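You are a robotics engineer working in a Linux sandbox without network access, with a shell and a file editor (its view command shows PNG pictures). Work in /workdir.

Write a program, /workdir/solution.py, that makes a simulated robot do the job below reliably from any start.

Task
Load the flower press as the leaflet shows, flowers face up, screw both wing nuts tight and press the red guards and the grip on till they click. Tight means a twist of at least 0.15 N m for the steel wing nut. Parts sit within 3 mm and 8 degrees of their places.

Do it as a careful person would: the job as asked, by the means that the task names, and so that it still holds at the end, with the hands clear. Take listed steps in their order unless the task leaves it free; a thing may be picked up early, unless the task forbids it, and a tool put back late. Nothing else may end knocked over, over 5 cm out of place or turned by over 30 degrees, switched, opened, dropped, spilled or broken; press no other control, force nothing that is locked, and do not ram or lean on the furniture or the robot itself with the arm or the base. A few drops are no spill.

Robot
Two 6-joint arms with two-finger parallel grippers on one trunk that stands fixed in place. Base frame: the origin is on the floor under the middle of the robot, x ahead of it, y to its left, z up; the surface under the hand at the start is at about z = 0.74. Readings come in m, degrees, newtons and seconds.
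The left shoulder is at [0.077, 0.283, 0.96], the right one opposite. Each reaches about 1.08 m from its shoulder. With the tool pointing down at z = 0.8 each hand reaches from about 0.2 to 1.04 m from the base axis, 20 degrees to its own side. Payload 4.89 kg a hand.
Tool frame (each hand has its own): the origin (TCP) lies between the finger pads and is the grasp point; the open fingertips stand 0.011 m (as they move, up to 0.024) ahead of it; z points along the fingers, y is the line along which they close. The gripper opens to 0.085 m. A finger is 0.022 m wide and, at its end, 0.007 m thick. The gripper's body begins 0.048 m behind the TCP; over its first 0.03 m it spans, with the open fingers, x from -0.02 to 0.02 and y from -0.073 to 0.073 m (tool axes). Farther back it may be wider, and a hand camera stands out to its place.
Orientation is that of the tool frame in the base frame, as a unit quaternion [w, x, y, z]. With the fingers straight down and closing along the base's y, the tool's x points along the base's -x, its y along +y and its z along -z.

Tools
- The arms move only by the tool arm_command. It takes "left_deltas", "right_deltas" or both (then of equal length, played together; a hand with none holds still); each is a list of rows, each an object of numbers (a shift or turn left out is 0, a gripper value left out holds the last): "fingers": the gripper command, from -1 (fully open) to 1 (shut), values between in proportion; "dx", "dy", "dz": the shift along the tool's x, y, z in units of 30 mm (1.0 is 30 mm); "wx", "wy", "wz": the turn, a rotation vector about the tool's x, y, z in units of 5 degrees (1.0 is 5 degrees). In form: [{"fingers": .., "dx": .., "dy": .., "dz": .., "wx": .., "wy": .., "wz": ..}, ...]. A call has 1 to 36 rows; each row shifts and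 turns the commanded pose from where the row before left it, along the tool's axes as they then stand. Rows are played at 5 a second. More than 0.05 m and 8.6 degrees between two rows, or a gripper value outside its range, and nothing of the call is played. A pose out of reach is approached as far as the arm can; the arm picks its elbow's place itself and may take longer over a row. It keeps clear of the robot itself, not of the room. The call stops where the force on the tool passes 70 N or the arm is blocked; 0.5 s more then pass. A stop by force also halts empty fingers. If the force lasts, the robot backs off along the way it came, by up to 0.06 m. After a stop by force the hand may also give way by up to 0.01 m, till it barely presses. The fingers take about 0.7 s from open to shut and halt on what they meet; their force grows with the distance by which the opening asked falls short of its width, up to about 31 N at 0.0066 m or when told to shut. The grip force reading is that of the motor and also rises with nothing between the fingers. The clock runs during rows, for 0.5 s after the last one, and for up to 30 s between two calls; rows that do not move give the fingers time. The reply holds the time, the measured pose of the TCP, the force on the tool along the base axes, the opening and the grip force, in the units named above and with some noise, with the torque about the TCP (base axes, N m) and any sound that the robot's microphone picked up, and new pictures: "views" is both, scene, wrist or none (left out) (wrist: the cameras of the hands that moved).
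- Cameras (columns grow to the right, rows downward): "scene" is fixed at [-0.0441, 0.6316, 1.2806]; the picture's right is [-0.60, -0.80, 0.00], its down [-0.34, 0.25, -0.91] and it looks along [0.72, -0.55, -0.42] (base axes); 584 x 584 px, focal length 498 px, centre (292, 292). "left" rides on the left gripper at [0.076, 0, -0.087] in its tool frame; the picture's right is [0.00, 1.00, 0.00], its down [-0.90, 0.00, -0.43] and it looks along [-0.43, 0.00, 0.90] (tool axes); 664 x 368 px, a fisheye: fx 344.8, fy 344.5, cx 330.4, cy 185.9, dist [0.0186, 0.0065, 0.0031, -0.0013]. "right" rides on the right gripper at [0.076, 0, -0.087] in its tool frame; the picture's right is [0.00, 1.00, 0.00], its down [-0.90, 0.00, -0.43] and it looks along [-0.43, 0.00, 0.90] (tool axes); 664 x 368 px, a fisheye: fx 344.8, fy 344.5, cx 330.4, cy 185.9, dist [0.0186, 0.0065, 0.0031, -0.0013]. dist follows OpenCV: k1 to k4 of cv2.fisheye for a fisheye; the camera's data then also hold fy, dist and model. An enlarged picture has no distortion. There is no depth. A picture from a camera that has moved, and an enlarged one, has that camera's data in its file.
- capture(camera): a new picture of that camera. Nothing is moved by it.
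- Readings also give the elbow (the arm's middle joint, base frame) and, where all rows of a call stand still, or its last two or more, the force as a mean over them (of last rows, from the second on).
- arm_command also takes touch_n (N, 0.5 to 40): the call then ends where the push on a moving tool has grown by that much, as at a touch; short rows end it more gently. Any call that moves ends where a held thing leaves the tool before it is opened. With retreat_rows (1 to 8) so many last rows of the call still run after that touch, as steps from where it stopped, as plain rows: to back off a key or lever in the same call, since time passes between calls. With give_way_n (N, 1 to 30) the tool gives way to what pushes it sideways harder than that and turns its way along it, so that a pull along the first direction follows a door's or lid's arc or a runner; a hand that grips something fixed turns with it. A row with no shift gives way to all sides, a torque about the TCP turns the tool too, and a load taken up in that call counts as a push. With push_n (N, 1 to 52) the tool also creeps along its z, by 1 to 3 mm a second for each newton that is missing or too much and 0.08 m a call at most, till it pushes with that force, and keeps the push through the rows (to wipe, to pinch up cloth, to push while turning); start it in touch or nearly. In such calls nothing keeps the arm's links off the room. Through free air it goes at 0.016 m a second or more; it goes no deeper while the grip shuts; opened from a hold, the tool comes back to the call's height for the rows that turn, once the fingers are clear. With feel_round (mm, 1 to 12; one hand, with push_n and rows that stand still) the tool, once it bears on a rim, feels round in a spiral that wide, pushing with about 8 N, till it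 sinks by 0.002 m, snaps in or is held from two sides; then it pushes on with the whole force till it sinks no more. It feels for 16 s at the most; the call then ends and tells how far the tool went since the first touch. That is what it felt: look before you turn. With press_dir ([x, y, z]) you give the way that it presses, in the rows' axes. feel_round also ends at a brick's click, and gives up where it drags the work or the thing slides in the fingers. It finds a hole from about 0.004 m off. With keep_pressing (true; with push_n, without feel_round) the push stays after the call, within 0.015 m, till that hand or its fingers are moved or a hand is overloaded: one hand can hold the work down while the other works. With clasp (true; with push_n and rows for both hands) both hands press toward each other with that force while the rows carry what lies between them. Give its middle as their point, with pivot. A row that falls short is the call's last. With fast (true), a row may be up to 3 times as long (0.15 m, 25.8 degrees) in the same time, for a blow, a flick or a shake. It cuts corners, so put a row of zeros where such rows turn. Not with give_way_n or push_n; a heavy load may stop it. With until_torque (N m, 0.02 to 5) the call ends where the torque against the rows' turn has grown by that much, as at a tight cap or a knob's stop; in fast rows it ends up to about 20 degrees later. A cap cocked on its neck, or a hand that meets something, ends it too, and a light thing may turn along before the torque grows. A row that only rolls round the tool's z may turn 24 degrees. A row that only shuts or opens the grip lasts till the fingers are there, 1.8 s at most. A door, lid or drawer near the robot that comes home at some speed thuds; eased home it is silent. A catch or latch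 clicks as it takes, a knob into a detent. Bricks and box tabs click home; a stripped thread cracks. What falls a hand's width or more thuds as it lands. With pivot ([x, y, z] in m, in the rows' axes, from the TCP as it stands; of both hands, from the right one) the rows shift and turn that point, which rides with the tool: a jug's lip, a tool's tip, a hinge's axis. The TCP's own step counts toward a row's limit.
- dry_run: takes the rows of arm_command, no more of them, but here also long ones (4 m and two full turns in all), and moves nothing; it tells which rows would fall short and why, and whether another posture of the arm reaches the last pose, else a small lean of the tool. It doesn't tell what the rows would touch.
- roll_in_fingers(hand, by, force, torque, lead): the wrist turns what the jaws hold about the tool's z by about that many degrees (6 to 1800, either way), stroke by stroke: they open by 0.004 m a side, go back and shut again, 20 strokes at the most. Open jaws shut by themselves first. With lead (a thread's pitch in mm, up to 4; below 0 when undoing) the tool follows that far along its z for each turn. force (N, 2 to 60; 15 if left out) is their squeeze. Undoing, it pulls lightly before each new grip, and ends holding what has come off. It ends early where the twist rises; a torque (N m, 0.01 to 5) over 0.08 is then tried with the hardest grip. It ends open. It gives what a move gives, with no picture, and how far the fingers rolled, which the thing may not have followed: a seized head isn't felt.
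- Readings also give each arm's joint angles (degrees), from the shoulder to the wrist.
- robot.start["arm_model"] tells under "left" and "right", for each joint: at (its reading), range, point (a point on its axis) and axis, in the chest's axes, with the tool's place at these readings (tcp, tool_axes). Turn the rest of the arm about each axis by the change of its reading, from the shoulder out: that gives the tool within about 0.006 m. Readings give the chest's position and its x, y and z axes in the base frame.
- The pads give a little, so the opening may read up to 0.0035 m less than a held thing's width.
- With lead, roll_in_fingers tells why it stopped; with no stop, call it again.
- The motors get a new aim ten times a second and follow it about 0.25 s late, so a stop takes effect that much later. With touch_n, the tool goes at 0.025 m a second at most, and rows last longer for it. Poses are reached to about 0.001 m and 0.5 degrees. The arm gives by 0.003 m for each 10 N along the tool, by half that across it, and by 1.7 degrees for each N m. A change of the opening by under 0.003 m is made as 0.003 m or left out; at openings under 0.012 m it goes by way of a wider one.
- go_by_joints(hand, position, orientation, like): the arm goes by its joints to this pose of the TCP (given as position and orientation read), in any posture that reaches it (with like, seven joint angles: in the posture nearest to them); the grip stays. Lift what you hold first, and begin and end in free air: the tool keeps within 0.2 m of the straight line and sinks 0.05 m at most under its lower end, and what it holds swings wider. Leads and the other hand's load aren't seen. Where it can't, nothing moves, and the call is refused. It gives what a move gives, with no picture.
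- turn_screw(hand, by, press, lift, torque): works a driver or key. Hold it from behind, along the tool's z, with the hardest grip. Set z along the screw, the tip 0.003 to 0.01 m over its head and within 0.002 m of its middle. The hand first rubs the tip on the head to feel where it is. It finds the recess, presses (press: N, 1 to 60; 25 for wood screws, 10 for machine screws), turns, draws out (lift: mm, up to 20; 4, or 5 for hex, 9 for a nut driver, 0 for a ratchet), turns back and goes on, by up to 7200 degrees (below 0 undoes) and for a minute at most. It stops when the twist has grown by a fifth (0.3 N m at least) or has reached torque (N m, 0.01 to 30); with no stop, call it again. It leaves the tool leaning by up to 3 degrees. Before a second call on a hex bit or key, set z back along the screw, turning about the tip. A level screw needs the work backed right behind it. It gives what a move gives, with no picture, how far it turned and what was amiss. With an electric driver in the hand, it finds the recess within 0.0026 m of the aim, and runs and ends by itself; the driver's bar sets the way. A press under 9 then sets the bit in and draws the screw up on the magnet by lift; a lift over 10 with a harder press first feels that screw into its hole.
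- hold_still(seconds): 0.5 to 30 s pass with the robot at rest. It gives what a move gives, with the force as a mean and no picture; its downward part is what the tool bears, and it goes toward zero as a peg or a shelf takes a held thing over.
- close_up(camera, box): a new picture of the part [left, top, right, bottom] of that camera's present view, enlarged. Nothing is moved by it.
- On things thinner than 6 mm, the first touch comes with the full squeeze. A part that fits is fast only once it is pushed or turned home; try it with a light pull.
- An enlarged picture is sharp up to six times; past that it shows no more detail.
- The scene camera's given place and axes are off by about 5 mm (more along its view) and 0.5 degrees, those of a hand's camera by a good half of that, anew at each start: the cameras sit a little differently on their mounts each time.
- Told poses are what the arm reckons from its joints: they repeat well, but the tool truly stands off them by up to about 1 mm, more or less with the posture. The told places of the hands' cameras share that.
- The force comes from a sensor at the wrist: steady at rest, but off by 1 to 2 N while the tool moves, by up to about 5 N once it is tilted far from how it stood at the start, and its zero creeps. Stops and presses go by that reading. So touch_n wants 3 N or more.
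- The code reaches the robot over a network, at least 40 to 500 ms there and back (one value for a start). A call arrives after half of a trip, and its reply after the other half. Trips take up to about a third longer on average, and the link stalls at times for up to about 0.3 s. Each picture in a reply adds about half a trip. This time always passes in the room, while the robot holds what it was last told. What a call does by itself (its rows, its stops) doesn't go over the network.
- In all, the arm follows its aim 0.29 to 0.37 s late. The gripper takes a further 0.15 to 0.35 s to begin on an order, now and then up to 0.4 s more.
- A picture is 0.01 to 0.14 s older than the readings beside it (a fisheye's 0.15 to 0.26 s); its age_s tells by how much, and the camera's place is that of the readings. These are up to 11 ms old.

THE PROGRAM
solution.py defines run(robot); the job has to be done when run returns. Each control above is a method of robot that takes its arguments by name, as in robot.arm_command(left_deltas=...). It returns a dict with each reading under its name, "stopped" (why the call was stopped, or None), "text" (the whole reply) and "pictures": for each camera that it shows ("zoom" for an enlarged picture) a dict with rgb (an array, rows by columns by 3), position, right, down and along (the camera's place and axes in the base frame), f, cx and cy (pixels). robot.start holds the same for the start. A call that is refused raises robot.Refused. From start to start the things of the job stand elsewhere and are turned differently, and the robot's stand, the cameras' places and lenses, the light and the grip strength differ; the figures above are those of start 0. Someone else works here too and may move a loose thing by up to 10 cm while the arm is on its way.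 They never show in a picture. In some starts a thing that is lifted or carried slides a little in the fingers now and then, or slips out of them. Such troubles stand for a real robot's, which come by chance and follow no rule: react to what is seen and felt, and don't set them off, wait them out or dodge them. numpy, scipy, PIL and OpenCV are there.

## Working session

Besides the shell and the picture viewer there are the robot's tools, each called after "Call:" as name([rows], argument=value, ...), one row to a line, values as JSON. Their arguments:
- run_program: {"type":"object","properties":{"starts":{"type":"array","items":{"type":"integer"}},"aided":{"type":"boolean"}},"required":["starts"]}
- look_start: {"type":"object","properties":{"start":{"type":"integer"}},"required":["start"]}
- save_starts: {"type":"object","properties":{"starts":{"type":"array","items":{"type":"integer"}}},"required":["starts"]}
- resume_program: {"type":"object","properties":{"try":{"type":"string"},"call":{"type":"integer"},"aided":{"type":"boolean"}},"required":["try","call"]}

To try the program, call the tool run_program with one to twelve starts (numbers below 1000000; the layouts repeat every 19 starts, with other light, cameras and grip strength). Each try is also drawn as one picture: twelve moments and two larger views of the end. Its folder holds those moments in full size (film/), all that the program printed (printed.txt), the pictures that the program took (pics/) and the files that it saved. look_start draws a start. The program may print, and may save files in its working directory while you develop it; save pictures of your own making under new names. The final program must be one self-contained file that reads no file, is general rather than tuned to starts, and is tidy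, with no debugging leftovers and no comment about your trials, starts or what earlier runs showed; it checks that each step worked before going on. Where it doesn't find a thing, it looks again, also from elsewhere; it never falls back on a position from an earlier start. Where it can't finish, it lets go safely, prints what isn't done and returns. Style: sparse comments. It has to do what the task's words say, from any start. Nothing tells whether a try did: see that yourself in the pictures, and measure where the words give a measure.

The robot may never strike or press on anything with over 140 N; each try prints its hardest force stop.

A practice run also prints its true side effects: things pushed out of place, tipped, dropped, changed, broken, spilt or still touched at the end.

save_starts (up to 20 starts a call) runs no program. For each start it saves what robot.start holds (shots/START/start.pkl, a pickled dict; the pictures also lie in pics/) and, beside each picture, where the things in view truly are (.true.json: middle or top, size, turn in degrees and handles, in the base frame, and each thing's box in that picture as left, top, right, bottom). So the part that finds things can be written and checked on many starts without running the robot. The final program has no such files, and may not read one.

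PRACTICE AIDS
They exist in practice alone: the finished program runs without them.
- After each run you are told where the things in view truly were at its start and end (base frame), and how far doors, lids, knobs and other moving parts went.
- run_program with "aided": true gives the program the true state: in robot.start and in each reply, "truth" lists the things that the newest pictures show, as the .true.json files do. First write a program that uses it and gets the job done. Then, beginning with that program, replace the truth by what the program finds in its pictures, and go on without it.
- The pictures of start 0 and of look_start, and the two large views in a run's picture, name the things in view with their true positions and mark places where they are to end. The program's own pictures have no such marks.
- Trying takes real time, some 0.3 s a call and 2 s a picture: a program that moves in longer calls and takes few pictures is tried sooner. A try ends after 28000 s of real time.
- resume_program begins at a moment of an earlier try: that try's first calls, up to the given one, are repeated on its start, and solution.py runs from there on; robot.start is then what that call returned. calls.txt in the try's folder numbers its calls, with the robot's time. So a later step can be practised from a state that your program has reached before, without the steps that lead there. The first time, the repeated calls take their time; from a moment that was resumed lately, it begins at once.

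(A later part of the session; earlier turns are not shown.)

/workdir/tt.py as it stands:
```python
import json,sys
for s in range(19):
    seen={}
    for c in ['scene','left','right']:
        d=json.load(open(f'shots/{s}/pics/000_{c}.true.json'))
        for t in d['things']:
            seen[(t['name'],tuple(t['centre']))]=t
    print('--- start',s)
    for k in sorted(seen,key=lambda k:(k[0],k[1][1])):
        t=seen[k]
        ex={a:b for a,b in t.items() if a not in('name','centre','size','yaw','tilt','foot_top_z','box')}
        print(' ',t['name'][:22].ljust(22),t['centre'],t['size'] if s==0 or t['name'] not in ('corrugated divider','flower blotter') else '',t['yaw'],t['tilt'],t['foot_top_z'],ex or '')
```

```bash
cd /workdir; ls runs/003_start1 runs/003_start1/pics runs/003_start1/film; cat runs/003_start1/calls.txt; python3 tt.py | tail -n +150
```

```text
runs/003_start1:
calls.txt
film
film.png
pics
printed.txt
solution.py

runs/003_start1/film:
00_0s.png
01_0s.png
02_0s.png
03_0s.png
04_0s.png
05_0s.png
06_0s.png
07_0s.png
08_0s.png
09_0s.png
10_0s.png
11_0s.png

runs/003_start1/pics:
000_left.json
000_left.png
000_right.json
000_right.png
000_scene.json
000_scene.png
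001_zoom.json
001_zoom.png
002_zoom.json
002_zoom.png
003_zoom.json
003_zoom.png
004_zoom.json
004_zoom.png
1 0.1 s close_up
2 0.2 s close_up
3 0.3 s close_up
4 0.4 s close_up
  steel wing nut         [0.615, -0.069, 0.747] [0.038, 0.014, 0.018] -127.0 90 [0.74, 0.754] 
  stud guard             [0.59, 0.113, 0.748] [0.014, 0.014, 0.016] 88.0 0 [0.74, 0.756] 
  thick washer           [0.602, 0.29, 0.742] [0.023, 0.023, 0.005] -112.0 0 [0.74, 0.745] 
  thick washer           [0.56, 0.393, 0.742] [0.023, 0.023, 0.005] -96.0 0 [0.74, 0.745] 
--- start 9
  corrugated divider     [0.78, 0.238, 0.752]  2.0 0 [0.75, 0.754] 
  corrugated divider     [0.777, 0.305, 0.752]  3.0 0 [0.75, 0.754] 
  corrugated divider     [0.78, 0.386, 0.752]  0.0 0 [0.75, 0.754] 
  corrugated divider     [0.782, 0.465, 0.752]  3.0 0 [0.75, 0.754] 
  corrugated divider     [0.788, 0.554, 0.752]  2.0 0 [0.75, 0.754] 
  flower blotter         [0.858, -0.354, 0.749]  27.0 5 [0.74, 0.758] 
  flower blotter         [0.784, -0.26, 0.752]  2.0 0 [0.75, 0.754] 
  flower blotter         [0.861, -0.183, 0.749]  9.0 5 [0.74, 0.758] 
  flower blotter         [0.768, -0.109, 0.752]  2.0 0 [0.75, 0.754] 
  flower press base      [0.825, 0.106, 0.79] [0.17, 0.056, 0.1] -66.0 0 [0.74, 0.84] 
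  flower press top       [0.808, -0.039, 0.756] [0.156, 0.048, 0.012] -179.0 0 [0.75, 0.762] 
  steel wing nut         [0.691, 0.038, 0.747] [0.038, 0.014, 0.018] -64.0 90 [0.74, 0.754] 
  steel wing nut         [0.639, 0.168, 0.747] [0.038, 0.014, 0.018] 3.0 90 [0.74, 0.754] 
  stud guard             [0.62, 0.222, 0.748] [0.014, 0.014, 0.016] -15.0 0 [0.74, 0.756] 
  thick washer           [0.649, 0.374, 0.742] [0.023, 0.023, 0.005] -117.0 0 [0.74, 0.745] 
  thick washer           [0.649, 0.526, 0.75] [0.023, 0.023, 0.005] -93.0 0 [0.748, 0.753] 
--- start 10
  corrugated divider     [0.952, 0.208, 0.742]  2.0 0 [0.74, 0.744] 
  corrugated divider     [0.728, 0.208, 0.748]  -4.0 4 [0.74, 0.755] 
  corrugated divider     [0.812, 0.371, 0.752]  -2.0 0 [0.75, 0.754] 
  corrugated divider     [0.847, 0.442, 0.752]  2.0 0 [0.75, 0.754] 
  corrugated divider     [0.837, 0.514, 0.752]  -6.0 0 [0.75, 0.754] 
  flower blotter         [0.886, -0.371, 0.75]  -9.0 20 [0.74, 0.759] 
  flower blotter         [0.825, -0.261, 0.752]  1.0 0 [0.75, 0.754] 
  flower blotter         [0.91, -0.197, 0.749]  0.0 5 [0.74, 0.758] 
  flower blotter         [0.838, -0.12, 0.752]  2.0 0 [0.75, 0.754] 
  flower press base      [0.896, 0.042, 0.79] [0.17, 0.056, 0.1] 155.0 0 [0.74, 0.84] 
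  flower press top       [0.883, -0.06, 0.755] [0.156, 0.048, 0.012] -180.0 7 [0.74, 0.77] 
  steel wing nut         [0.751, -0.415, 0.747] [0.038, 0.014, 0.018] -69.0 90 [0.74, 0.754] 
  steel wing nut         [0.689, -0.267, 0.747] [0.038, 0.014, 0.018] -164.0 90 [0.74, 0.754] 
  stud guard             [0.845, 0.18, 0.748] [0.014, 0.014, 0.016] 170.0 0 [0.74, 0.756] 
  thick washer           [0.668, 0.355, 0.742] [0.023, 0.023, 0.005] -104.0 0 [0.74, 0.745] 
  thick washer           [0.695, 0.5, 0.75] [0.023, 0.023, 0.005] -90.0 0 [0.748, 0.753] 
--- start 11
  corrugated divider     [0.75, 0.087, 0.752]  -2.0 0 [0.75, 0.754] 
  corrugated divider     [0.723, 0.173, 0.752]  2.0 0 [0.75, 0.754] 
  corrugated divider     [0.796, 0.242, 0.75]  -1.0 6 [0.74, 0.76] 
  corrugated divider     [0.715, 0.309, 0.752]  0.0 0 [0.75, 0.754] 
  corrugated divider     [0.794, 0.396, 0.75]  -15.0 6 [0.74, 0.76] 
  flower blotter         [0.704, -0.531, 0.747]  -6.0 14 [0.74, 0.755] 
  flower blotter         [0.726, -0.402, 0.752]  -3.0 0 [0.75, 0.754] 
  flower blotter         [0.744, -0.334, 0.752]  -2.0 0 [0.75, 0.754] 
  flower blotter         [0.715, -0.258, 0.752]  10.0 0 [0.75, 0.754] 
  flower press base      [0.749, -0.022, 0.79] [0.17, 0.056, 0.1] 18.0 0 [0.74, 0.84] 
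  flower press top       [0.591, 0.099, 0.746] [0.156, 0.048, 0.012] 82.0 0 [0.74, 0.752] 
  steel wing nut         [0.593, -0.147, 0.747] [0.038, 0.014, 0.018] -38.0 90 [0.74, 0.754] 
  steel wing nut         [0.757, -0.11, 0.747] [0.038, 0.014, 0.018] 14.0 90 [0.74, 0.754] 
  stud guard             [0.65, -0.136, 0.748] [0.014, 0.014, 0.016] 175.0 0 [0.74, 0.756] 
  thick washer           [0.595, 0.29, 0.75] [0.023, 0.023, 0.005] -90.0 0 [0.748, 0.753] 
  thick washer           [0.591, 0.392, 0.747] [0.023, 0.023, 0.005] -74.0 26 [0.739, 0.756] 
--- start 12
  corrugated divider     [0.802, 0.016, 0.752]  7.0 0 [0.75, 0.754] 
  corrugated divider     [0.768, 0.116, 0.752]  -1.0 0 [0.75, 0.754] 
  corrugated divider     [0.758, 0.188, 0.752]  -2.0 0 [0.75, 0.754] 
  corrugated divider     [0.764, 0.266, 0.752]  -1.0 0 [0.75, 0.754] 
  corrugated divider     [0.795, 0.377, 0.749]  -14.0 10 [0.74, 0.758] 
  flower blotter         [0.863, -0.57, 0.749]  -6.0 5 [0.74, 0.757] 
  flower blotter         [0.78, -0.46, 0.752]  -3.0 0 [0.75, 0.754] 
  flower blotter         [0.78, -0.386, 0.752]  1.0 0 [0.75, 0.754] 
  flower blotter         [0.781, -0.321, 0.752]  2.0 0 [0.75, 0.754] 
  flower press base      [0.805, -0.109, 0.79] [0.17, 0.056, 0.1] 18.0 0 [0.74, 0.84] 
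  flower press top       [0.697, -0.228, 0.753] [0.156, 0.048, 0.012] 8.0 5 [0.74, 0.766] 
  steel wing nut         [0.635, -0.407, 0.747] [0.038, 0.014, 0.018] 169.0 90 [0.74, 0.754] 
  steel wing nut         [0.623, 0.023, 0.747] [0.038, 0.014, 0.018] 86.0 90 [0.74, 0.754] 
  stud guard             [0.682, -0.032, 0.748] [0.014, 0.014, 0.016] -179.0 0 [0.74, 0.756] 
  thick washer           [0.647, 0.174, 0.742] [0.023, 0.023, 0.005] -80.0 0 [0.74, 0.745] 
  thick washer           [0.644, 0.309, 0.75] [0.023, 0.023, 0.005] -92.0 0 [0.748, 0.753] 
--- start 13
  corrugated divider     [0.745, 0.128, 0.752]  -3.0 0 [0.75, 0.754] 
  corrugated divider     [0.71, 0.206, 0.752]  -3.0 0 [0.75, 0.754] 
  corrugated divider     [0.743, 0.282, 0.752]  -8.0 0 [0.75, 0.754] 
  corrugated divider     [0.727, 0.363, 0.752]  0.0 0 [0.75, 0.754] 
  corrugated divider     [0.761, 0.444, 0.752]  -16.0 0 [0.75, 0.754] 
  flower blotter         [0.738, -0.455, 0.752]  8.0 0 [0.75, 0.754] 
  flower blotter         [0.73, -0.36, 0.752]  -3.0 0 [0.75, 0.754] 
  flower blotter         [0.739, -0.286, 0.752]  -2.0 0 [0.75, 0.754] 
  flower blotter         [0.73, -0.212, 0.752]  -1.0 0 [0.75, 0.754] 
  flower press base      [0.821, 0.037, 0.79] [0.17, 0.056, 0.1] -174.0 0 [0.74, 0.84] 
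  flower press top       [0.772, -0.102, 0.755] [0.156, 0.048, 0.012] -39.0 22 [0.74, 0.769] 
  steel wing nut         [0.594, -0.243, 0.747] [0.038, 0.014, 0.018] 56.0 90 [0.74, 0.754] 
  steel wing nut         [0.675, 0.041, 0.747] [0.038, 0.014, 0.018] 26.0 90 [0.74, 0.754] 
  stud guard             [0.634, 0.125, 0.748] [0.014, 0.014, 0.016] 70.0 0 [0.74, 0.756] 
  thick washer           [0.571, 0.223, 0.742] [0.023, 0.023, 0.005] -70.0 0 [0.74, 0.745] 
  thick washer           [0.597, 0.442, 0.747] [0.023, 0.023, 0.005] -88.0 26 [0.74, 0.755] 
--- start 14
  corrugated divider     [0.739, 0.077, 0.752]  -2.0 0 [0.75, 0.754] 
  corrugated divider     [0.73, 0.16, 0.752]  0.0 0 [0.75, 0.754] 
  corrugated divider     [0.704, 0.225, 0.752]  0.0 0 [0.75, 0.754] 
  corrugated divider     [0.653, 0.293, 0.751]  -3.0 1 [0.748, 0.755] 
  corrugated divider     [0.75, 0.394, 0.752]  -16.0 0 [0.75, 0.754] 
  flower blotter         [0.71, -0.502, 0.752]  2.0 0 [0.75, 0.754] 
  flower blotter         [0.73, -0.403, 0.752]  -2.0 0 [0.75, 0.754] 
  flower blotter         [0.722, -0.338, 0.752]  1.0 0 [0.75, 0.754] 
  flower blotter         [0.729, -0.27, 0.752]  0.0 0 [0.75, 0.754] 
  flower press base      [0.777, -0.021, 0.79] [0.17, 0.056, 0.1] 176.0 0 [0.74, 0.84] 
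  flower press top       [0.819, -0.181, 0.753] [0.156, 0.048, 0.012] -15.0 5 [0.74, 0.765] 
  steel wing nut         [0.581, -0.528, 0.747] [0.038, 0.014, 0.018] 53.0 90 [0.74, 0.754] 
  steel wing nut         [0.569, -0.468, 0.747] [0.038, 0.014, 0.018] 2.0 90 [0.74, 0.754] 
  stud guard             [0.868, 0.174, 0.748] [0.014, 0.014, 0.016] 22.0 0 [0.74, 0.756] 
  thick washer           [0.594, 0.196, 0.742] [0.023, 0.023, 0.005] -80.0 0 [0.74, 0.745] 
  thick washer           [0.596, 0.37, 0.75] [0.023, 0.023, 0.005] -95.0 0 [0.748, 0.753] 
--- start 15
  corrugated divider     [0.689, 0.13, 0.752]  3.0 0 [0.75, 0.754] 
  corrugated divider     [0.676, 0.221, 0.752]  3.0 0 [0.75, 0.754] 
  corrugated divider     [0.68, 0.286, 0.752]  0.0 0 [0.75, 0.754] 
  corrugated divider     [0.67, 0.355, 0.752]  3.0 0 [0.75, 0.754] 
  corrugated divider     [0.655, 0.428, 0.752]  -2.0 0 [0.75, 0.754] 
  flower blotter         [0.663, -0.442, 0.752]  1.0 0 [0.75, 0.754] 
  flower blotter         [0.683, -0.354, 0.752]  -1.0 0 [0.75, 0.754] 
  flower blotter         [0.664, -0.289, 0.752]  1.0 0 [0.75, 0.754] 
  flower blotter         [0.664, -0.216, 0.752]  3.0 0 [0.75, 0.754] 
  flower press base      [0.761, 0.007, 0.79] [0.17, 0.056, 0.1] 45.0 0 [0.74, 0.84] 
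  flower press top       [0.731, -0.132, 0.755] [0.156, 0.048, 0.012] -12.0 7 [0.74, 0.771] 
  steel wing nut         [0.549, -0.456, 0.747] [0.038, 0.014, 0.018] -21.0 90 [0.74, 0.754] 
  steel wing nut         [0.636, 0.003, 0.747] [0.038, 0.014, 0.018] 62.0 90 [0.74, 0.754] 
  stud guard             [0.511, 0.32, 0.748] [0.014, 0.014, 0.016] 93.0 0 [0.74, 0.756] 
  thick washer           [0.514, 0.227, 0.742] [0.023, 0.023, 0.005] -77.0 0 [0.74, 0.745] 
  thick washer           [0.524, 0.424, 0.742] [0.023, 0.023, 0.005] -85.0 0 [0.74, 0.745] 
--- start 16
  corrugated divider     [0.73, 0.137, 0.752]  6.0 0 [0.75, 0.754] 
  corrugated divider     [0.73, 0.212, 0.752]  1.0 0 [0.75, 0.754] 
  corrugated divider     [0.727, 0.281, 0.752]  1.0 0 [0.75, 0.754] 
  corrugated divider     [0.733, 0.356, 0.752]  -4.0 0 [0.75, 0.754] 
  corrugated divider     [0.81, 0.463, 0.747]  -30.0 14 [0.74, 0.755] 
  flower blotter         [0.669, -0.455, 0.75]  1.0 6 [0.74, 0.761] 
  flower blotter         [0.723, -0.366, 0.752]  -1.0 0 [0.75, 0.754] 
  flower blotter         [0.707, -0.278, 0.752]  2.0 0 [0.75, 0.754] 
  flower blotter         [0.73, -0.212, 0.752]  -1.0 0 [0.75, 0.754] 
  flower press base      [0.736, 0.006, 0.79] [0.17, 0.056, 0.1] 157.0 0 [0.74, 0.84] 
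  flower press top       [0.715, -0.155, 0.756] [0.156, 0.048, 0.012] 179.0 0 [0.75, 0.762] 
  steel wing nut         [0.617, -0.224, 0.747] [0.038, 0.014, 0.018] 165.0 90 [0.74, 0.754] 
  steel wing nut         [0.553, -0.196, 0.747] [0.038, 0.014, 0.018] 19.0 90 [0.74, 0.754] 
  stud guard             [0.558, 0.296, 0.748] [0.014, 0.014, 0.016] -51.0 0 [0.74, 0.756] 
  thick washer           [0.597, 0.354, 0.75] [0.023, 0.023, 0.005] -88.0 0 [0.748, 0.753] 
  thick washer           [0.595, 0.4, 0.75] [0.023, 0.023, 0.005] -90.0 0 [0.748, 0.753] 
--- start 17
  corrugated divider     [0.877, 0.087, 0.752]  8.0 0 [0.75, 0.754] 
  corrugated divider     [0.887, 0.165, 0.752]  2.0 0 [0.75, 0.754] 
  corrugated divider     [0.88, 0.236, 0.752]  0.0 0 [0.75, 0.754] 
  corrugated divider     [0.883, 0.31, 0.752]  -2.0 0 [0.75, 0.754] 
  corrugated divider     [0.873, 0.422, 0.749]  26.0 5 [0.74, 0.758] 
  flower blotter         [0.9, -0.517, 0.75]  19.0 6 [0.74, 0.761] 
  flower blotter         [0.891, -0.415, 0.752]  -4.0 0 [0.75, 0.754] 
  flower blotter         [0.861, -0.332, 0.752]  4.0 0 [0.75, 0.754] 
  flower blotter         [0.88, -0.262, 0.752]  -1.0 0 [0.75, 0.754] 
  flower press base      [0.89, -0.049, 0.79] [0.17, 0.056, 0.1] -90.0 0 [0.74, 0.84] 
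  flower press top       [0.966, -0.186, 0.753] [0.156, 0.048, 0.012] -168.0 5 [0.74, 0.765] 
  steel wing nut         [0.773, -0.448, 0.747] [0.038, 0.014, 0.018] 102.0 90 [0.74, 0.754] 
  steel wing nut         [0.8, -0.129, 0.747] [0.038, 0.014, 0.018] -66.0 90 [0.74, 0.754] 
  stud guard             [0.83, -0.064, 0.748] [0.014, 0.014, 0.016] 124.0 0 [0.74, 0.756] 
  thick washer           [0.713, 0.252, 0.742] [0.023, 0.023, 0.005] -77.0 0 [0.74, 0.745] 
  thick washer           [0.71, 0.334, 0.742] [0.023, 0.023, 0.005] -87.0 0 [0.74, 0.745] 
--- start 18
  corrugated divider     [0.766, 0.188, 0.749]  -1.0 5 [0.74, 0.757] 
  corrugated divider     [0.655, 0.265, 0.752]  2.0 0 [0.75, 0.754] 
  corrugated divider     [0.686, 0.34, 0.752]  2.0 0 [0.75, 0.754] 
  corrugated divider     [0.699, 0.413, 0.752]  2.0 0 [0.75, 0.754] 
  corrugated divider     [0.704, 0.502, 0.752]  -16.0 0 [0.75, 0.754] 
  flower blotter         [0.679, -0.401, 0.752]  10.0 0 [0.75, 0.754] 
  flower blotter         [0.68, -0.31, 0.752]  -3.0 0 [0.75, 0.754] 
  flower blotter         [0.669, -0.237, 0.752]  -1.0 0 [0.75, 0.754] 
  flower blotter         [0.67, -0.156, 0.752]  6.0 0 [0.75, 0.754] 
  flower press base      [0.735, 0.05, 0.79] [0.17, 0.056, 0.1] -138.0 0 [0.74, 0.84] 
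  flower press top       [0.665, -0.079, 0.756] [0.156, 0.048, 0.012] -1.0 0 [0.75, 0.762] 
  steel wing nut         [0.566, -0.325, 0.747] [0.038, 0.014, 0.018] 44.0 90 [0.74, 0.754] 
  steel wing nut         [0.567, 0.121, 0.747] [0.038, 0.014, 0.018] -108.0 90 [0.74, 0.754] 
  stud guard             [0.578, 0.382, 0.748] [0.014, 0.014, 0.016] -154.0 0 [0.74, 0.756] 
  thick washer           [0.553, 0.327, 0.742] [0.023, 0.023, 0.005] -91.0 0 [0.74, 0.745] 
  thick washer           [0.545, 0.466, 0.75] [0.023, 0.023, 0.005] -95.0 0 [0.748, 0.753] 
```

View /workdir/runs/003_start1/film.png

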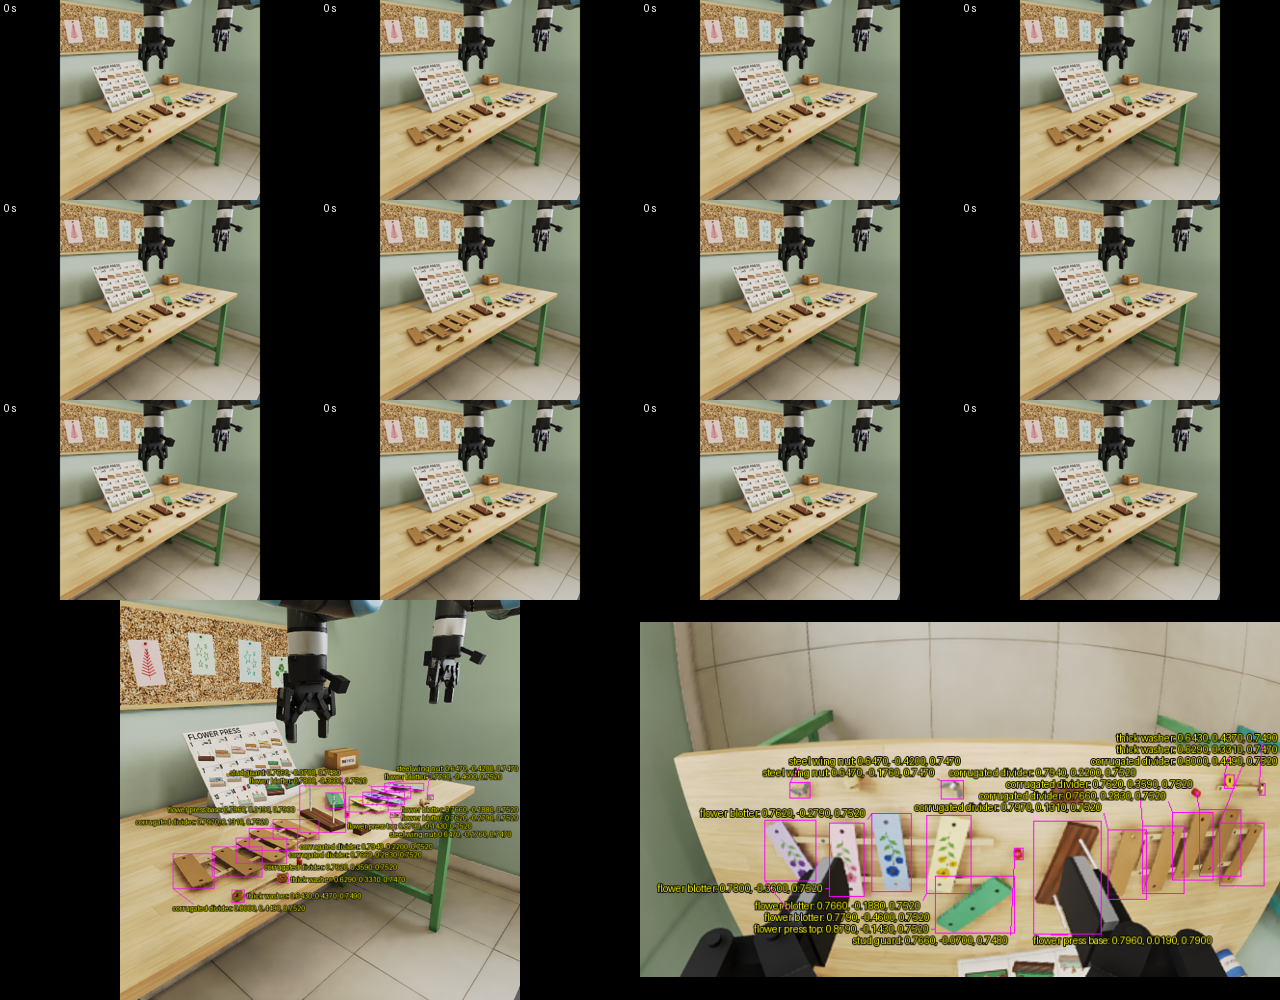

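View /workdir/runs/003_start1/pics/001_zoom.png

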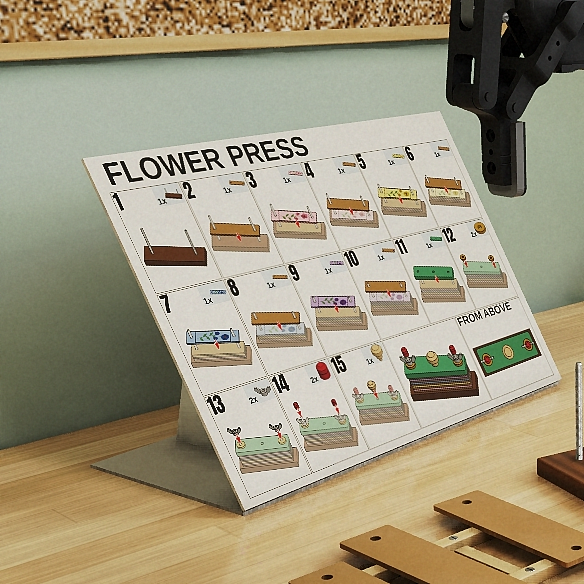

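View /workdir/runs/003_start1/pics/004_zoom.png

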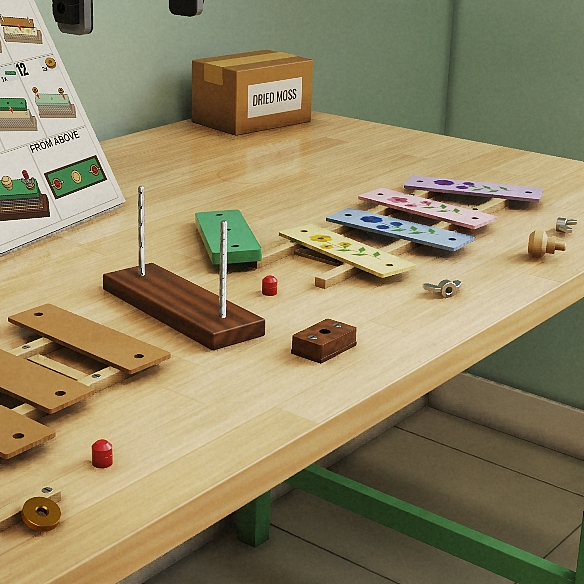

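```bash
cd /workdir; cat > solution.py <<'E'
import numpy as np, cv2
def run(robot):
    s=robot.start
    # leaflet mosaics
    tiles=[]
    for y in (175,240):
        row=[]
        for x in (85,180):
            r=robot.close_up(camera='scene',box=[x,y,x+95,y+65])
            row.append(r['pictures']['zoom']['rgb'])
            print(r['pictures']['zoom']['rgb'].shape, r['text'])
        tiles.append(np.hstack(row))
    cv2.imwrite('leaf.png',np.vstack(tiles)[:,:,::-1])
    ims=[]
    for b in ([380,280,476,376],[300,290,396,386],[150,360,246,456],[255,255,351,351]):
        r=robot.close_up(camera='scene',box=b)
        ims.append(r['pictures']['zoom']['rgb'])
    cv2.imwrite('parts.png',np.vstack([np.hstack(ims[:2]),np.hstack(ims[2:])])[:,:,::-1])
    for t in s['truth']: print(t)
E
```

```text
(no output)
```

Call:
run_program(starts=[1], aided=true)

```text
start 1: the program ran to its end; ended at 1 s after 8 calls; force stops 0; side effects: none; picture: runs/004_start1/film.png
truly, at the start (base frame, m): flower press base middle [0.796, 0.019, 0.79], turned -13.0 degrees; corrugated divider middle [0.797, 0.131, 0.752], turned -2.0 degrees; flower blotter middle [0.78, -0.36, 0.752], turned -3.0 degrees; corrugated divider middle [0.794, 0.22, 0.752], turned 0.0 degrees; flower blotter middle [0.766, -0.188, 0.752], turned -13.0 degrees; corrugated divider middle [0.766, 0.283, 0.752], turned 0.0 degrees; flower blotter middle [0.762, -0.279, 0.752], turned 2.0 degrees; corrugated divider middle [0.762, 0.359, 0.752], turned -3.0 degrees; flower blotter middle [0.779, -0.46, 0.752], turned 21.0 degrees; corrugated divider middle [0.8, 0.449, 0.752], turned -11.0 degrees; flower press top middle [0.879, -0.143, 0.752], turned -42.0 degrees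; thick washer middle [0.629, 0.331, 0.747], turned -90.0 degrees; thick washer middle [0.643, 0.437, 0.749], turned -85.0 degrees; steel wing nut middle [0.647, -0.176, 0.747], turned 57.0 degrees; steel wing nut middle [0.647, -0.42, 0.747], turned -74.0 degrees; stud guard middle [0.766, -0.07, 0.748], turned -129.0 degrees
truly, at the end (base frame, m): flower press base middle [0.796, 0.019, 0.79], turned -13.0 degrees; corrugated divider middle [0.797, 0.131, 0.752], turned -2.0 degrees; flower blotter middle [0.78, -0.36, 0.752], turned -3.0 degrees; corrugated divider middle [0.794, 0.22, 0.752], turned 0.0 degrees; flower blotter middle [0.766, -0.188, 0.752], turned -13.0 degrees; corrugated divider middle [0.766, 0.283, 0.752], turned 0.0 degrees; flower blotter middle [0.762, -0.279, 0.752], turned 2.0 degrees; corrugated divider middle [0.762, 0.359, 0.752], turned -3.0 degrees; flower blotter middle [0.779, -0.46, 0.752], turned 21.0 degrees; corrugated divider middle [0.8, 0.449, 0.752], turned -11.0 degrees; flower press top middle [0.879, -0.143, 0.752], turned -42.0 degrees; thick washer middle [0.629, 0.331, 0.747], turned -90.0 degrees; thick washer middle [0.643, 0.437, 0.749], turned -85.0 degrees; steel wing nut middle [0.647, -0.176, 0.747], turned 57.0 degrees; steel wing nut middle [0.647, -0.42, 0.747], turned -74.0 degrees; stud guard middle [0.766, -0.07, 0.748], turned -129.0 degrees
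wn
(584, 584, 3) 6.15 times; it has an f, cx and cy of its own
(584, 584, 3) 6.15 times; it has an f, cx and cy of its own
(584, 584, 3) 6.15 times; it has an f, cx and cy of its own
{'name': 'flower press base', 'centre': [0.796, 0.019, 0.79], 'size': [0.17, 0.056, 0.1], 'yaw': -13.0, 'tilt': 0, 'foot_top_z': [0.74, 0.84]}
{'name': 'corrugated divider', 'centre': [0.797, 0.131, 0.752], 'size': [0.15, 0.045, 0.004], 'yaw': -2.0, 'tilt': 0, 'foot_top_z': [0.75, 0.754]}
{'name': 'flower blotter', 'centre': [0.78, -0.36, 0.752], 'size': [0.15, 0.045, 0.004], 'yaw': -3.0, 'tilt': 0, 'foot_top_z': [0.75, 0.754]}
{'name': 'corrugated divider', 'centre': [0.794, 0.22, 0.752], 'size': [0.15, 0.045, 0.004], 'yaw': 0.0, 'tilt': 0, 'foot_top_z': [0.75, 0.754]}
{'name': 'flower blotter', 'centre': [0.766, -0.188, 0.752], 'size': [0.15, 0.045, 0.004], 'yaw': -13.0, 'tilt': 0, 'foot_top_z': [0.75, 0.754]}
{'name': 'corrugated divider', 'centre': [0.766, 0.283, 0.752], 'size': [0.15, 0.045, 0.004], 'yaw': 0.0, 'tilt': 0, 'foot_top_z': [0.75, 0.754]}
{'name': 'flower blotter', 'centre': [0.762, -0.279, 0.752], 'size': [0.15, 0.045, 0.004], 'yaw': 2.0, 'tilt': 0, 'foot_top_z': [0.75, 0.754]}
{'name': 'corrugated divider', 'centre': [0.762, 0.359, 0.752], 'size': [0.15, 0.045, 0.004], 'yaw': -3.0, 'tilt': 0, 'foot_top_z': [0.75, 0.754]}
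{'name': 'flower blotter', 'centre': [0.779, -0.46, 0.752], 'size': [0.15, 0.045, 0.004], 'yaw': 21.0, 'tilt': 0, 'foot_top_z': [0.75, 0.754]}
{'name': 'corrugated divider', 'centre': [0.8, 0.449, 0.752], 'size': [0.15, 0.045, 0.004], 'yaw': -11.0, 'tilt': 0, 'foot_top_z': [0.75, 0.754]}
{'name': 'flower press top', 'centre': [0.879, -0.143, 0.752], 'size': [0.156, 0.048, 0.012], 'yaw': -42.0, 'tilt': 5, 'foot_top_z': [0.74, 0.764]}
{'name': 'thick washer', 'centre': [0.629, 0.331, 0.747], 'size': [0.023, 0.023, 0.005], 'yaw': -90.0, 'tilt': 22, 'foot_top_z': [0.74, 0.753]}
{'name': 'thick washer', 'centre': [0.643, 0.437, 0.749], 'size': [0.023, 0.023, 0.005], 'yaw': -85.0, 'tilt': 37, 'foot_top_z': [0.74, 0.758]}
{'name': 'steel wing nut', 'centre': [0.647, -0.176, 0.747], 'size': [0.038, 0.014, 0.018], 'yaw': 57.0, 'tilt': 90, 'foot_top_z': [0.74, 0.754]}
{'name': 'steel wing nut', 'centre': [0.647, -0.42, 0.747], 'size': [0.038, 0.014, 0.018], 'yaw': -74.0, 'tilt': 90, 'foot_top_z': [0.74, 0.754]}
{'name': 'stud guard', 'centre': [0.766, -0.07, 0.748], 'size': [0.014, 0.014, 0.016], 'yaw': -129.0, 'tilt': 0, 'foot_top_z': [0.74, 0.756]}
```

View /workdir/runs/004_start1/leaf.png

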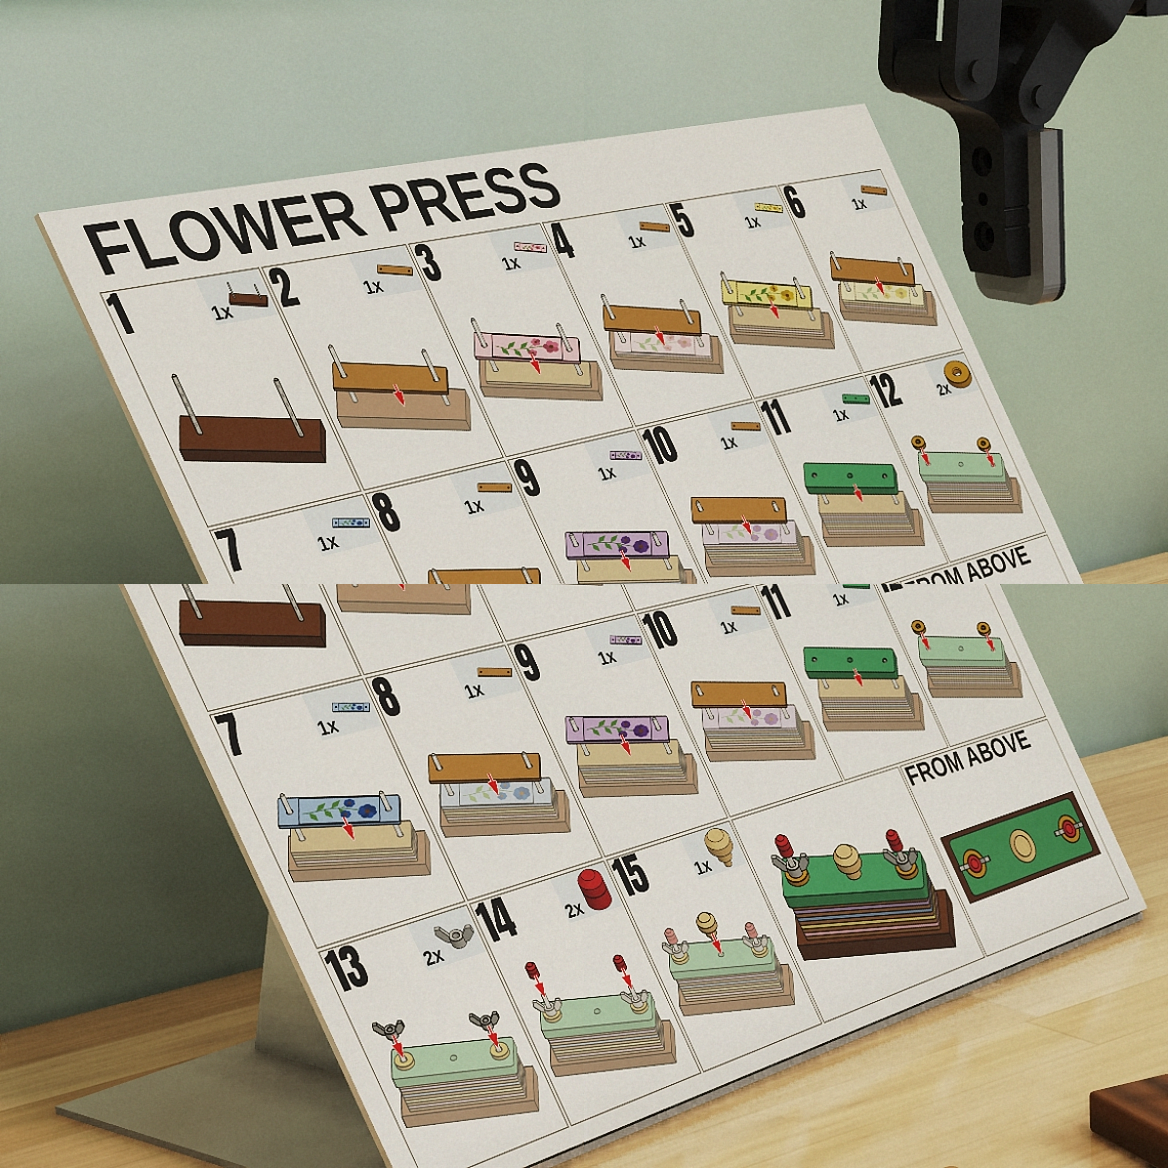

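View /workdir/runs/004_start1/parts.png

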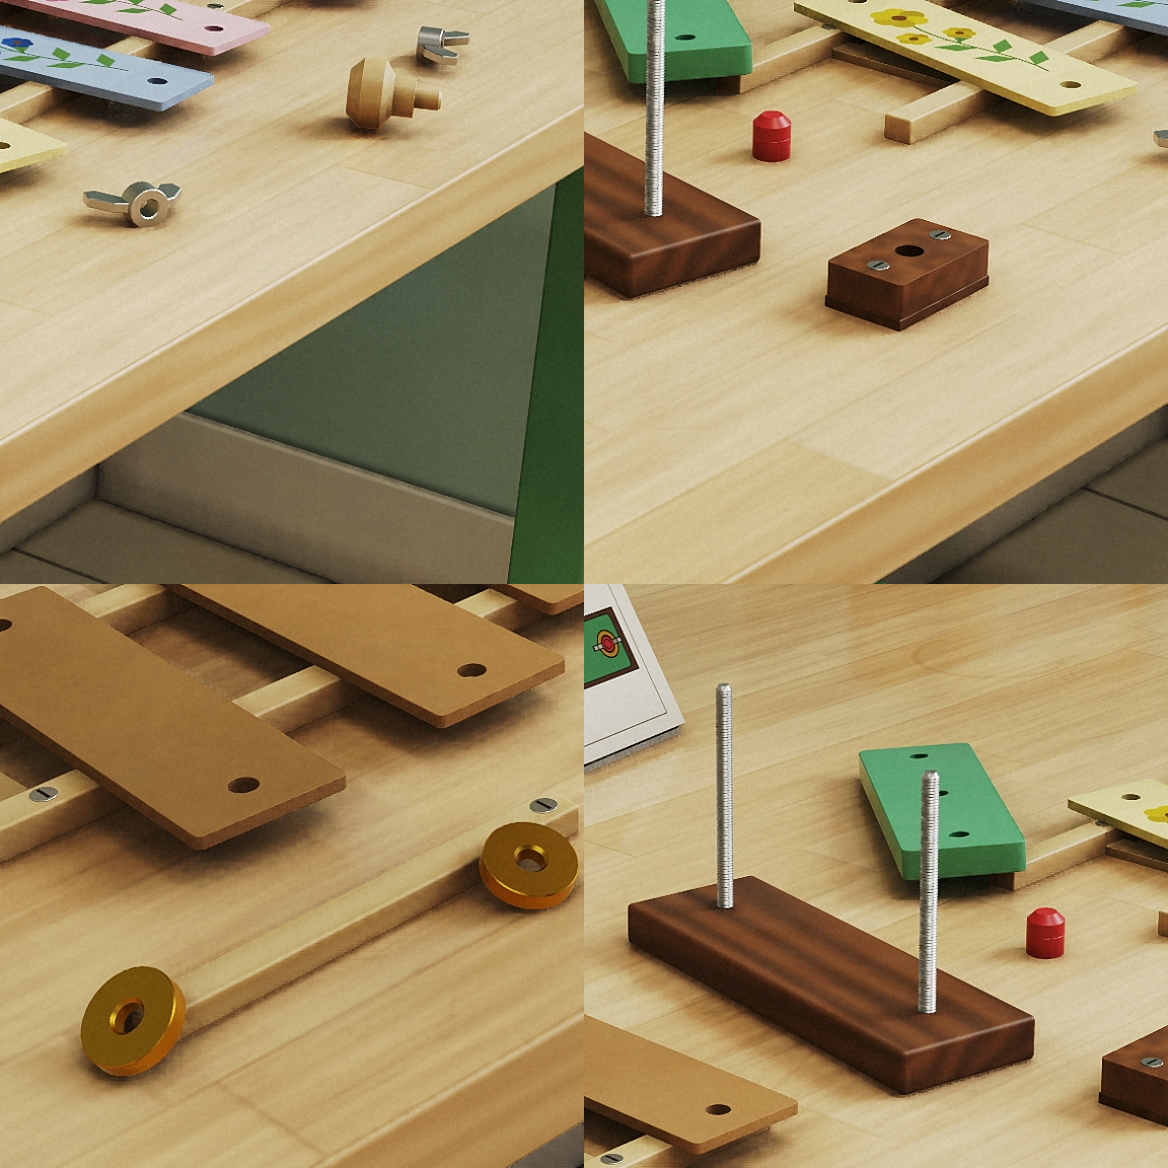

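```bash
cd /workdir; cat > mont.py <<'E'
import pickle,cv2,numpy as np
def grid(ims,n):
    h=max(i.shape[0] for i in ims);w=max(i.shape[1] for i in ims)
    ims=[cv2.copyMakeBorder(i,0,h-i.shape[0],0,w-i.shape[1],0) for i in ims]
    while len(ims)%n: ims.append(np.zeros_like(ims[0]))
    return np.vstack([np.hstack(ims[i:i+n]) for i in range(0,len(ims),n)])
if __name__=='__main__':
    ims=[]
    for s in range(19):
        d=pickle.load(open(f'shots/{s}/start.pkl','rb'))
        im=d['pictures']['scene']['rgb'][:,:,::-1].copy()
        im=cv2.resize(im,(400,400),interpolation=cv2.INTER_AREA)
        cv2.putText(im,str(s),(5,25),0,1,(0,0,255),2)
        ims.append(im)
        print(s,d['pictures']['scene']['position'],d['pictures']['scene']['along'],d['pictures']['scene']['f'],d['left_position'],d['right_position'],d['chest position'], d['pictures']['left']['f'])
    cv2.imwrite('pics/m1.png',grid(ims,5))
E
python3 mont.py
```

```text
0 [-0.0441  0.6316  1.2806] [ 0.7244 -0.5457 -0.4212] 498.2 [0.5432, 0.3458, 1.0853] [0.5403, -0.1503, 1.0342] [-0.0002, -0.0, 0.96] 344.8
1 [0.12   0.7659 1.1505] [ 0.6412 -0.6989 -0.3169] 508.3 [0.6258, 0.2494, 1.049] [0.534, -0.1701, 1.11] [-0.0001, -0.0, 0.9601] 344.8
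2 [0.4762 1.0018 1.1147] [ 0.3116 -0.9047 -0.2904] 547.0 [0.5316, 0.1768, 1.1229] [0.5795, -0.2056, 1.0259] [0.0, -0.0001, 0.96] 344.8
3 [0.3076 0.996  1.2105] [ 0.2969 -0.8651 -0.4043] 573.0 [0.6598, 0.3074, 1.0635] [0.5688, -0.1919, 1.024] [-0.0, -0.0002, 0.9599] 344.8
4 [0.2037 0.7804 1.1778] [ 0.6098 -0.722  -0.3269] 510.0 [0.5203, 0.2095, 1.0519] [0.6082, -0.2557, 1.0324] [0.0001, 0.0, 0.9602] 344.8
5 [0.1301 0.8396 1.1017] [ 0.6584 -0.7196 -0.2206] 528.6 [0.5356, 0.1674, 1.1082] [0.6697, -0.3234, 1.0841] [-0.0, 0.0001, 0.9601] 344.8
6 [0.2646 1.2353 1.41  ] [ 0.3969 -0.8161 -0.4201] 802.3 [0.519, 0.2129, 1.0261] [0.5756, -0.2648, 1.0375] [-0.0001, 0.0, 0.96] 344.8
7 [0.2391 0.949  1.0849] [ 0.5925 -0.7722 -0.2297] 589.7 [0.5247, 0.1963, 1.0224] [0.5937, -0.1799, 1.0796] [0.0002, 0.0002, 0.9602] 344.8
8 [0.1793 0.8538 1.2014] [ 0.5505 -0.7553 -0.3555] 620.1 [0.6231, 0.2944, 1.0284] [0.5265, -0.1929, 1.0204] [-0.0, 0.0001, 0.96] 344.8
9 [ 0.3108 -1.1563  1.3056] [ 0.3012  0.8914 -0.3387] 802.3 [0.5853, 0.4183, 1.0242] [0.5271, -0.1899, 1.0978] [0.0001, -0.0, 0.96] 344.8
10 [0.1587 1.2753 1.1969] [ 0.4861 -0.8322 -0.2666] 802.3 [0.4912, 0.2697, 1.1222] [0.5509, -0.1016, 1.0487] [-0.0002, -0.0001, 0.9599] 344.8
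11 [0.4749 0.9335 1.2466] [ 0.1712 -0.8941 -0.4139] 567.7 [0.5446, 0.1322, 1.0978] [0.5766, -0.3159, 1.0527] [-0.0002, 0.0001, 0.9599] 344.8
12 [0.1046 0.638  1.3523] [ 0.6366 -0.6048 -0.4784] 575.5 [0.5445, 0.1331, 1.118] [0.5179, -0.3038, 1.0422] [0.0, -0.0002, 0.9601] 344.8
13 [-0.0018  0.7501  1.0991] [ 0.7025 -0.6661 -0.2506] 511.5 [0.6154, 0.1847, 1.0728] [0.5964, -0.2135, 1.0263] [-0.0, -0.0001, 0.9602] 344.8
14 [0.5332 1.1821 1.474 ] [ 0.0821 -0.8745 -0.478 ] 802.3 [0.5403, 0.1484, 1.0824] [0.6379, -0.3884, 1.0278] [-0.0002, -0.0001, 0.9599] 344.8
15 [ 0.048  -1.1355  1.3456] [ 0.4017  0.8313 -0.3842] 763.9 [0.6614, 0.2939, 1.0721] [0.5084, -0.2364, 1.1111] [0.0002, -0.0, 0.96] 344.8
16 [-0.0498  1.1084  1.4366] [ 0.5393 -0.7316 -0.417 ] 705.8 [0.5257, 0.1956, 1.055] [0.5995, -0.2861, 1.0614] [0.0001, -0.0002, 0.96] 344.8
17 [0.1722 0.7377 1.1355] [ 0.6643 -0.692  -0.2826] 492.5 [0.6317, 0.1866, 1.0512] [0.5085, -0.235, 1.1074] [-0.0001, 0.0, 0.9601] 344.8
18 [0.319  1.3567 1.1623] [ 0.2312 -0.9468 -0.2237] 802.3 [0.528, 0.1878, 1.0513] [0.5323, -0.175, 1.1134] [-0.0001, -0.0, 0.96] 344.8
```

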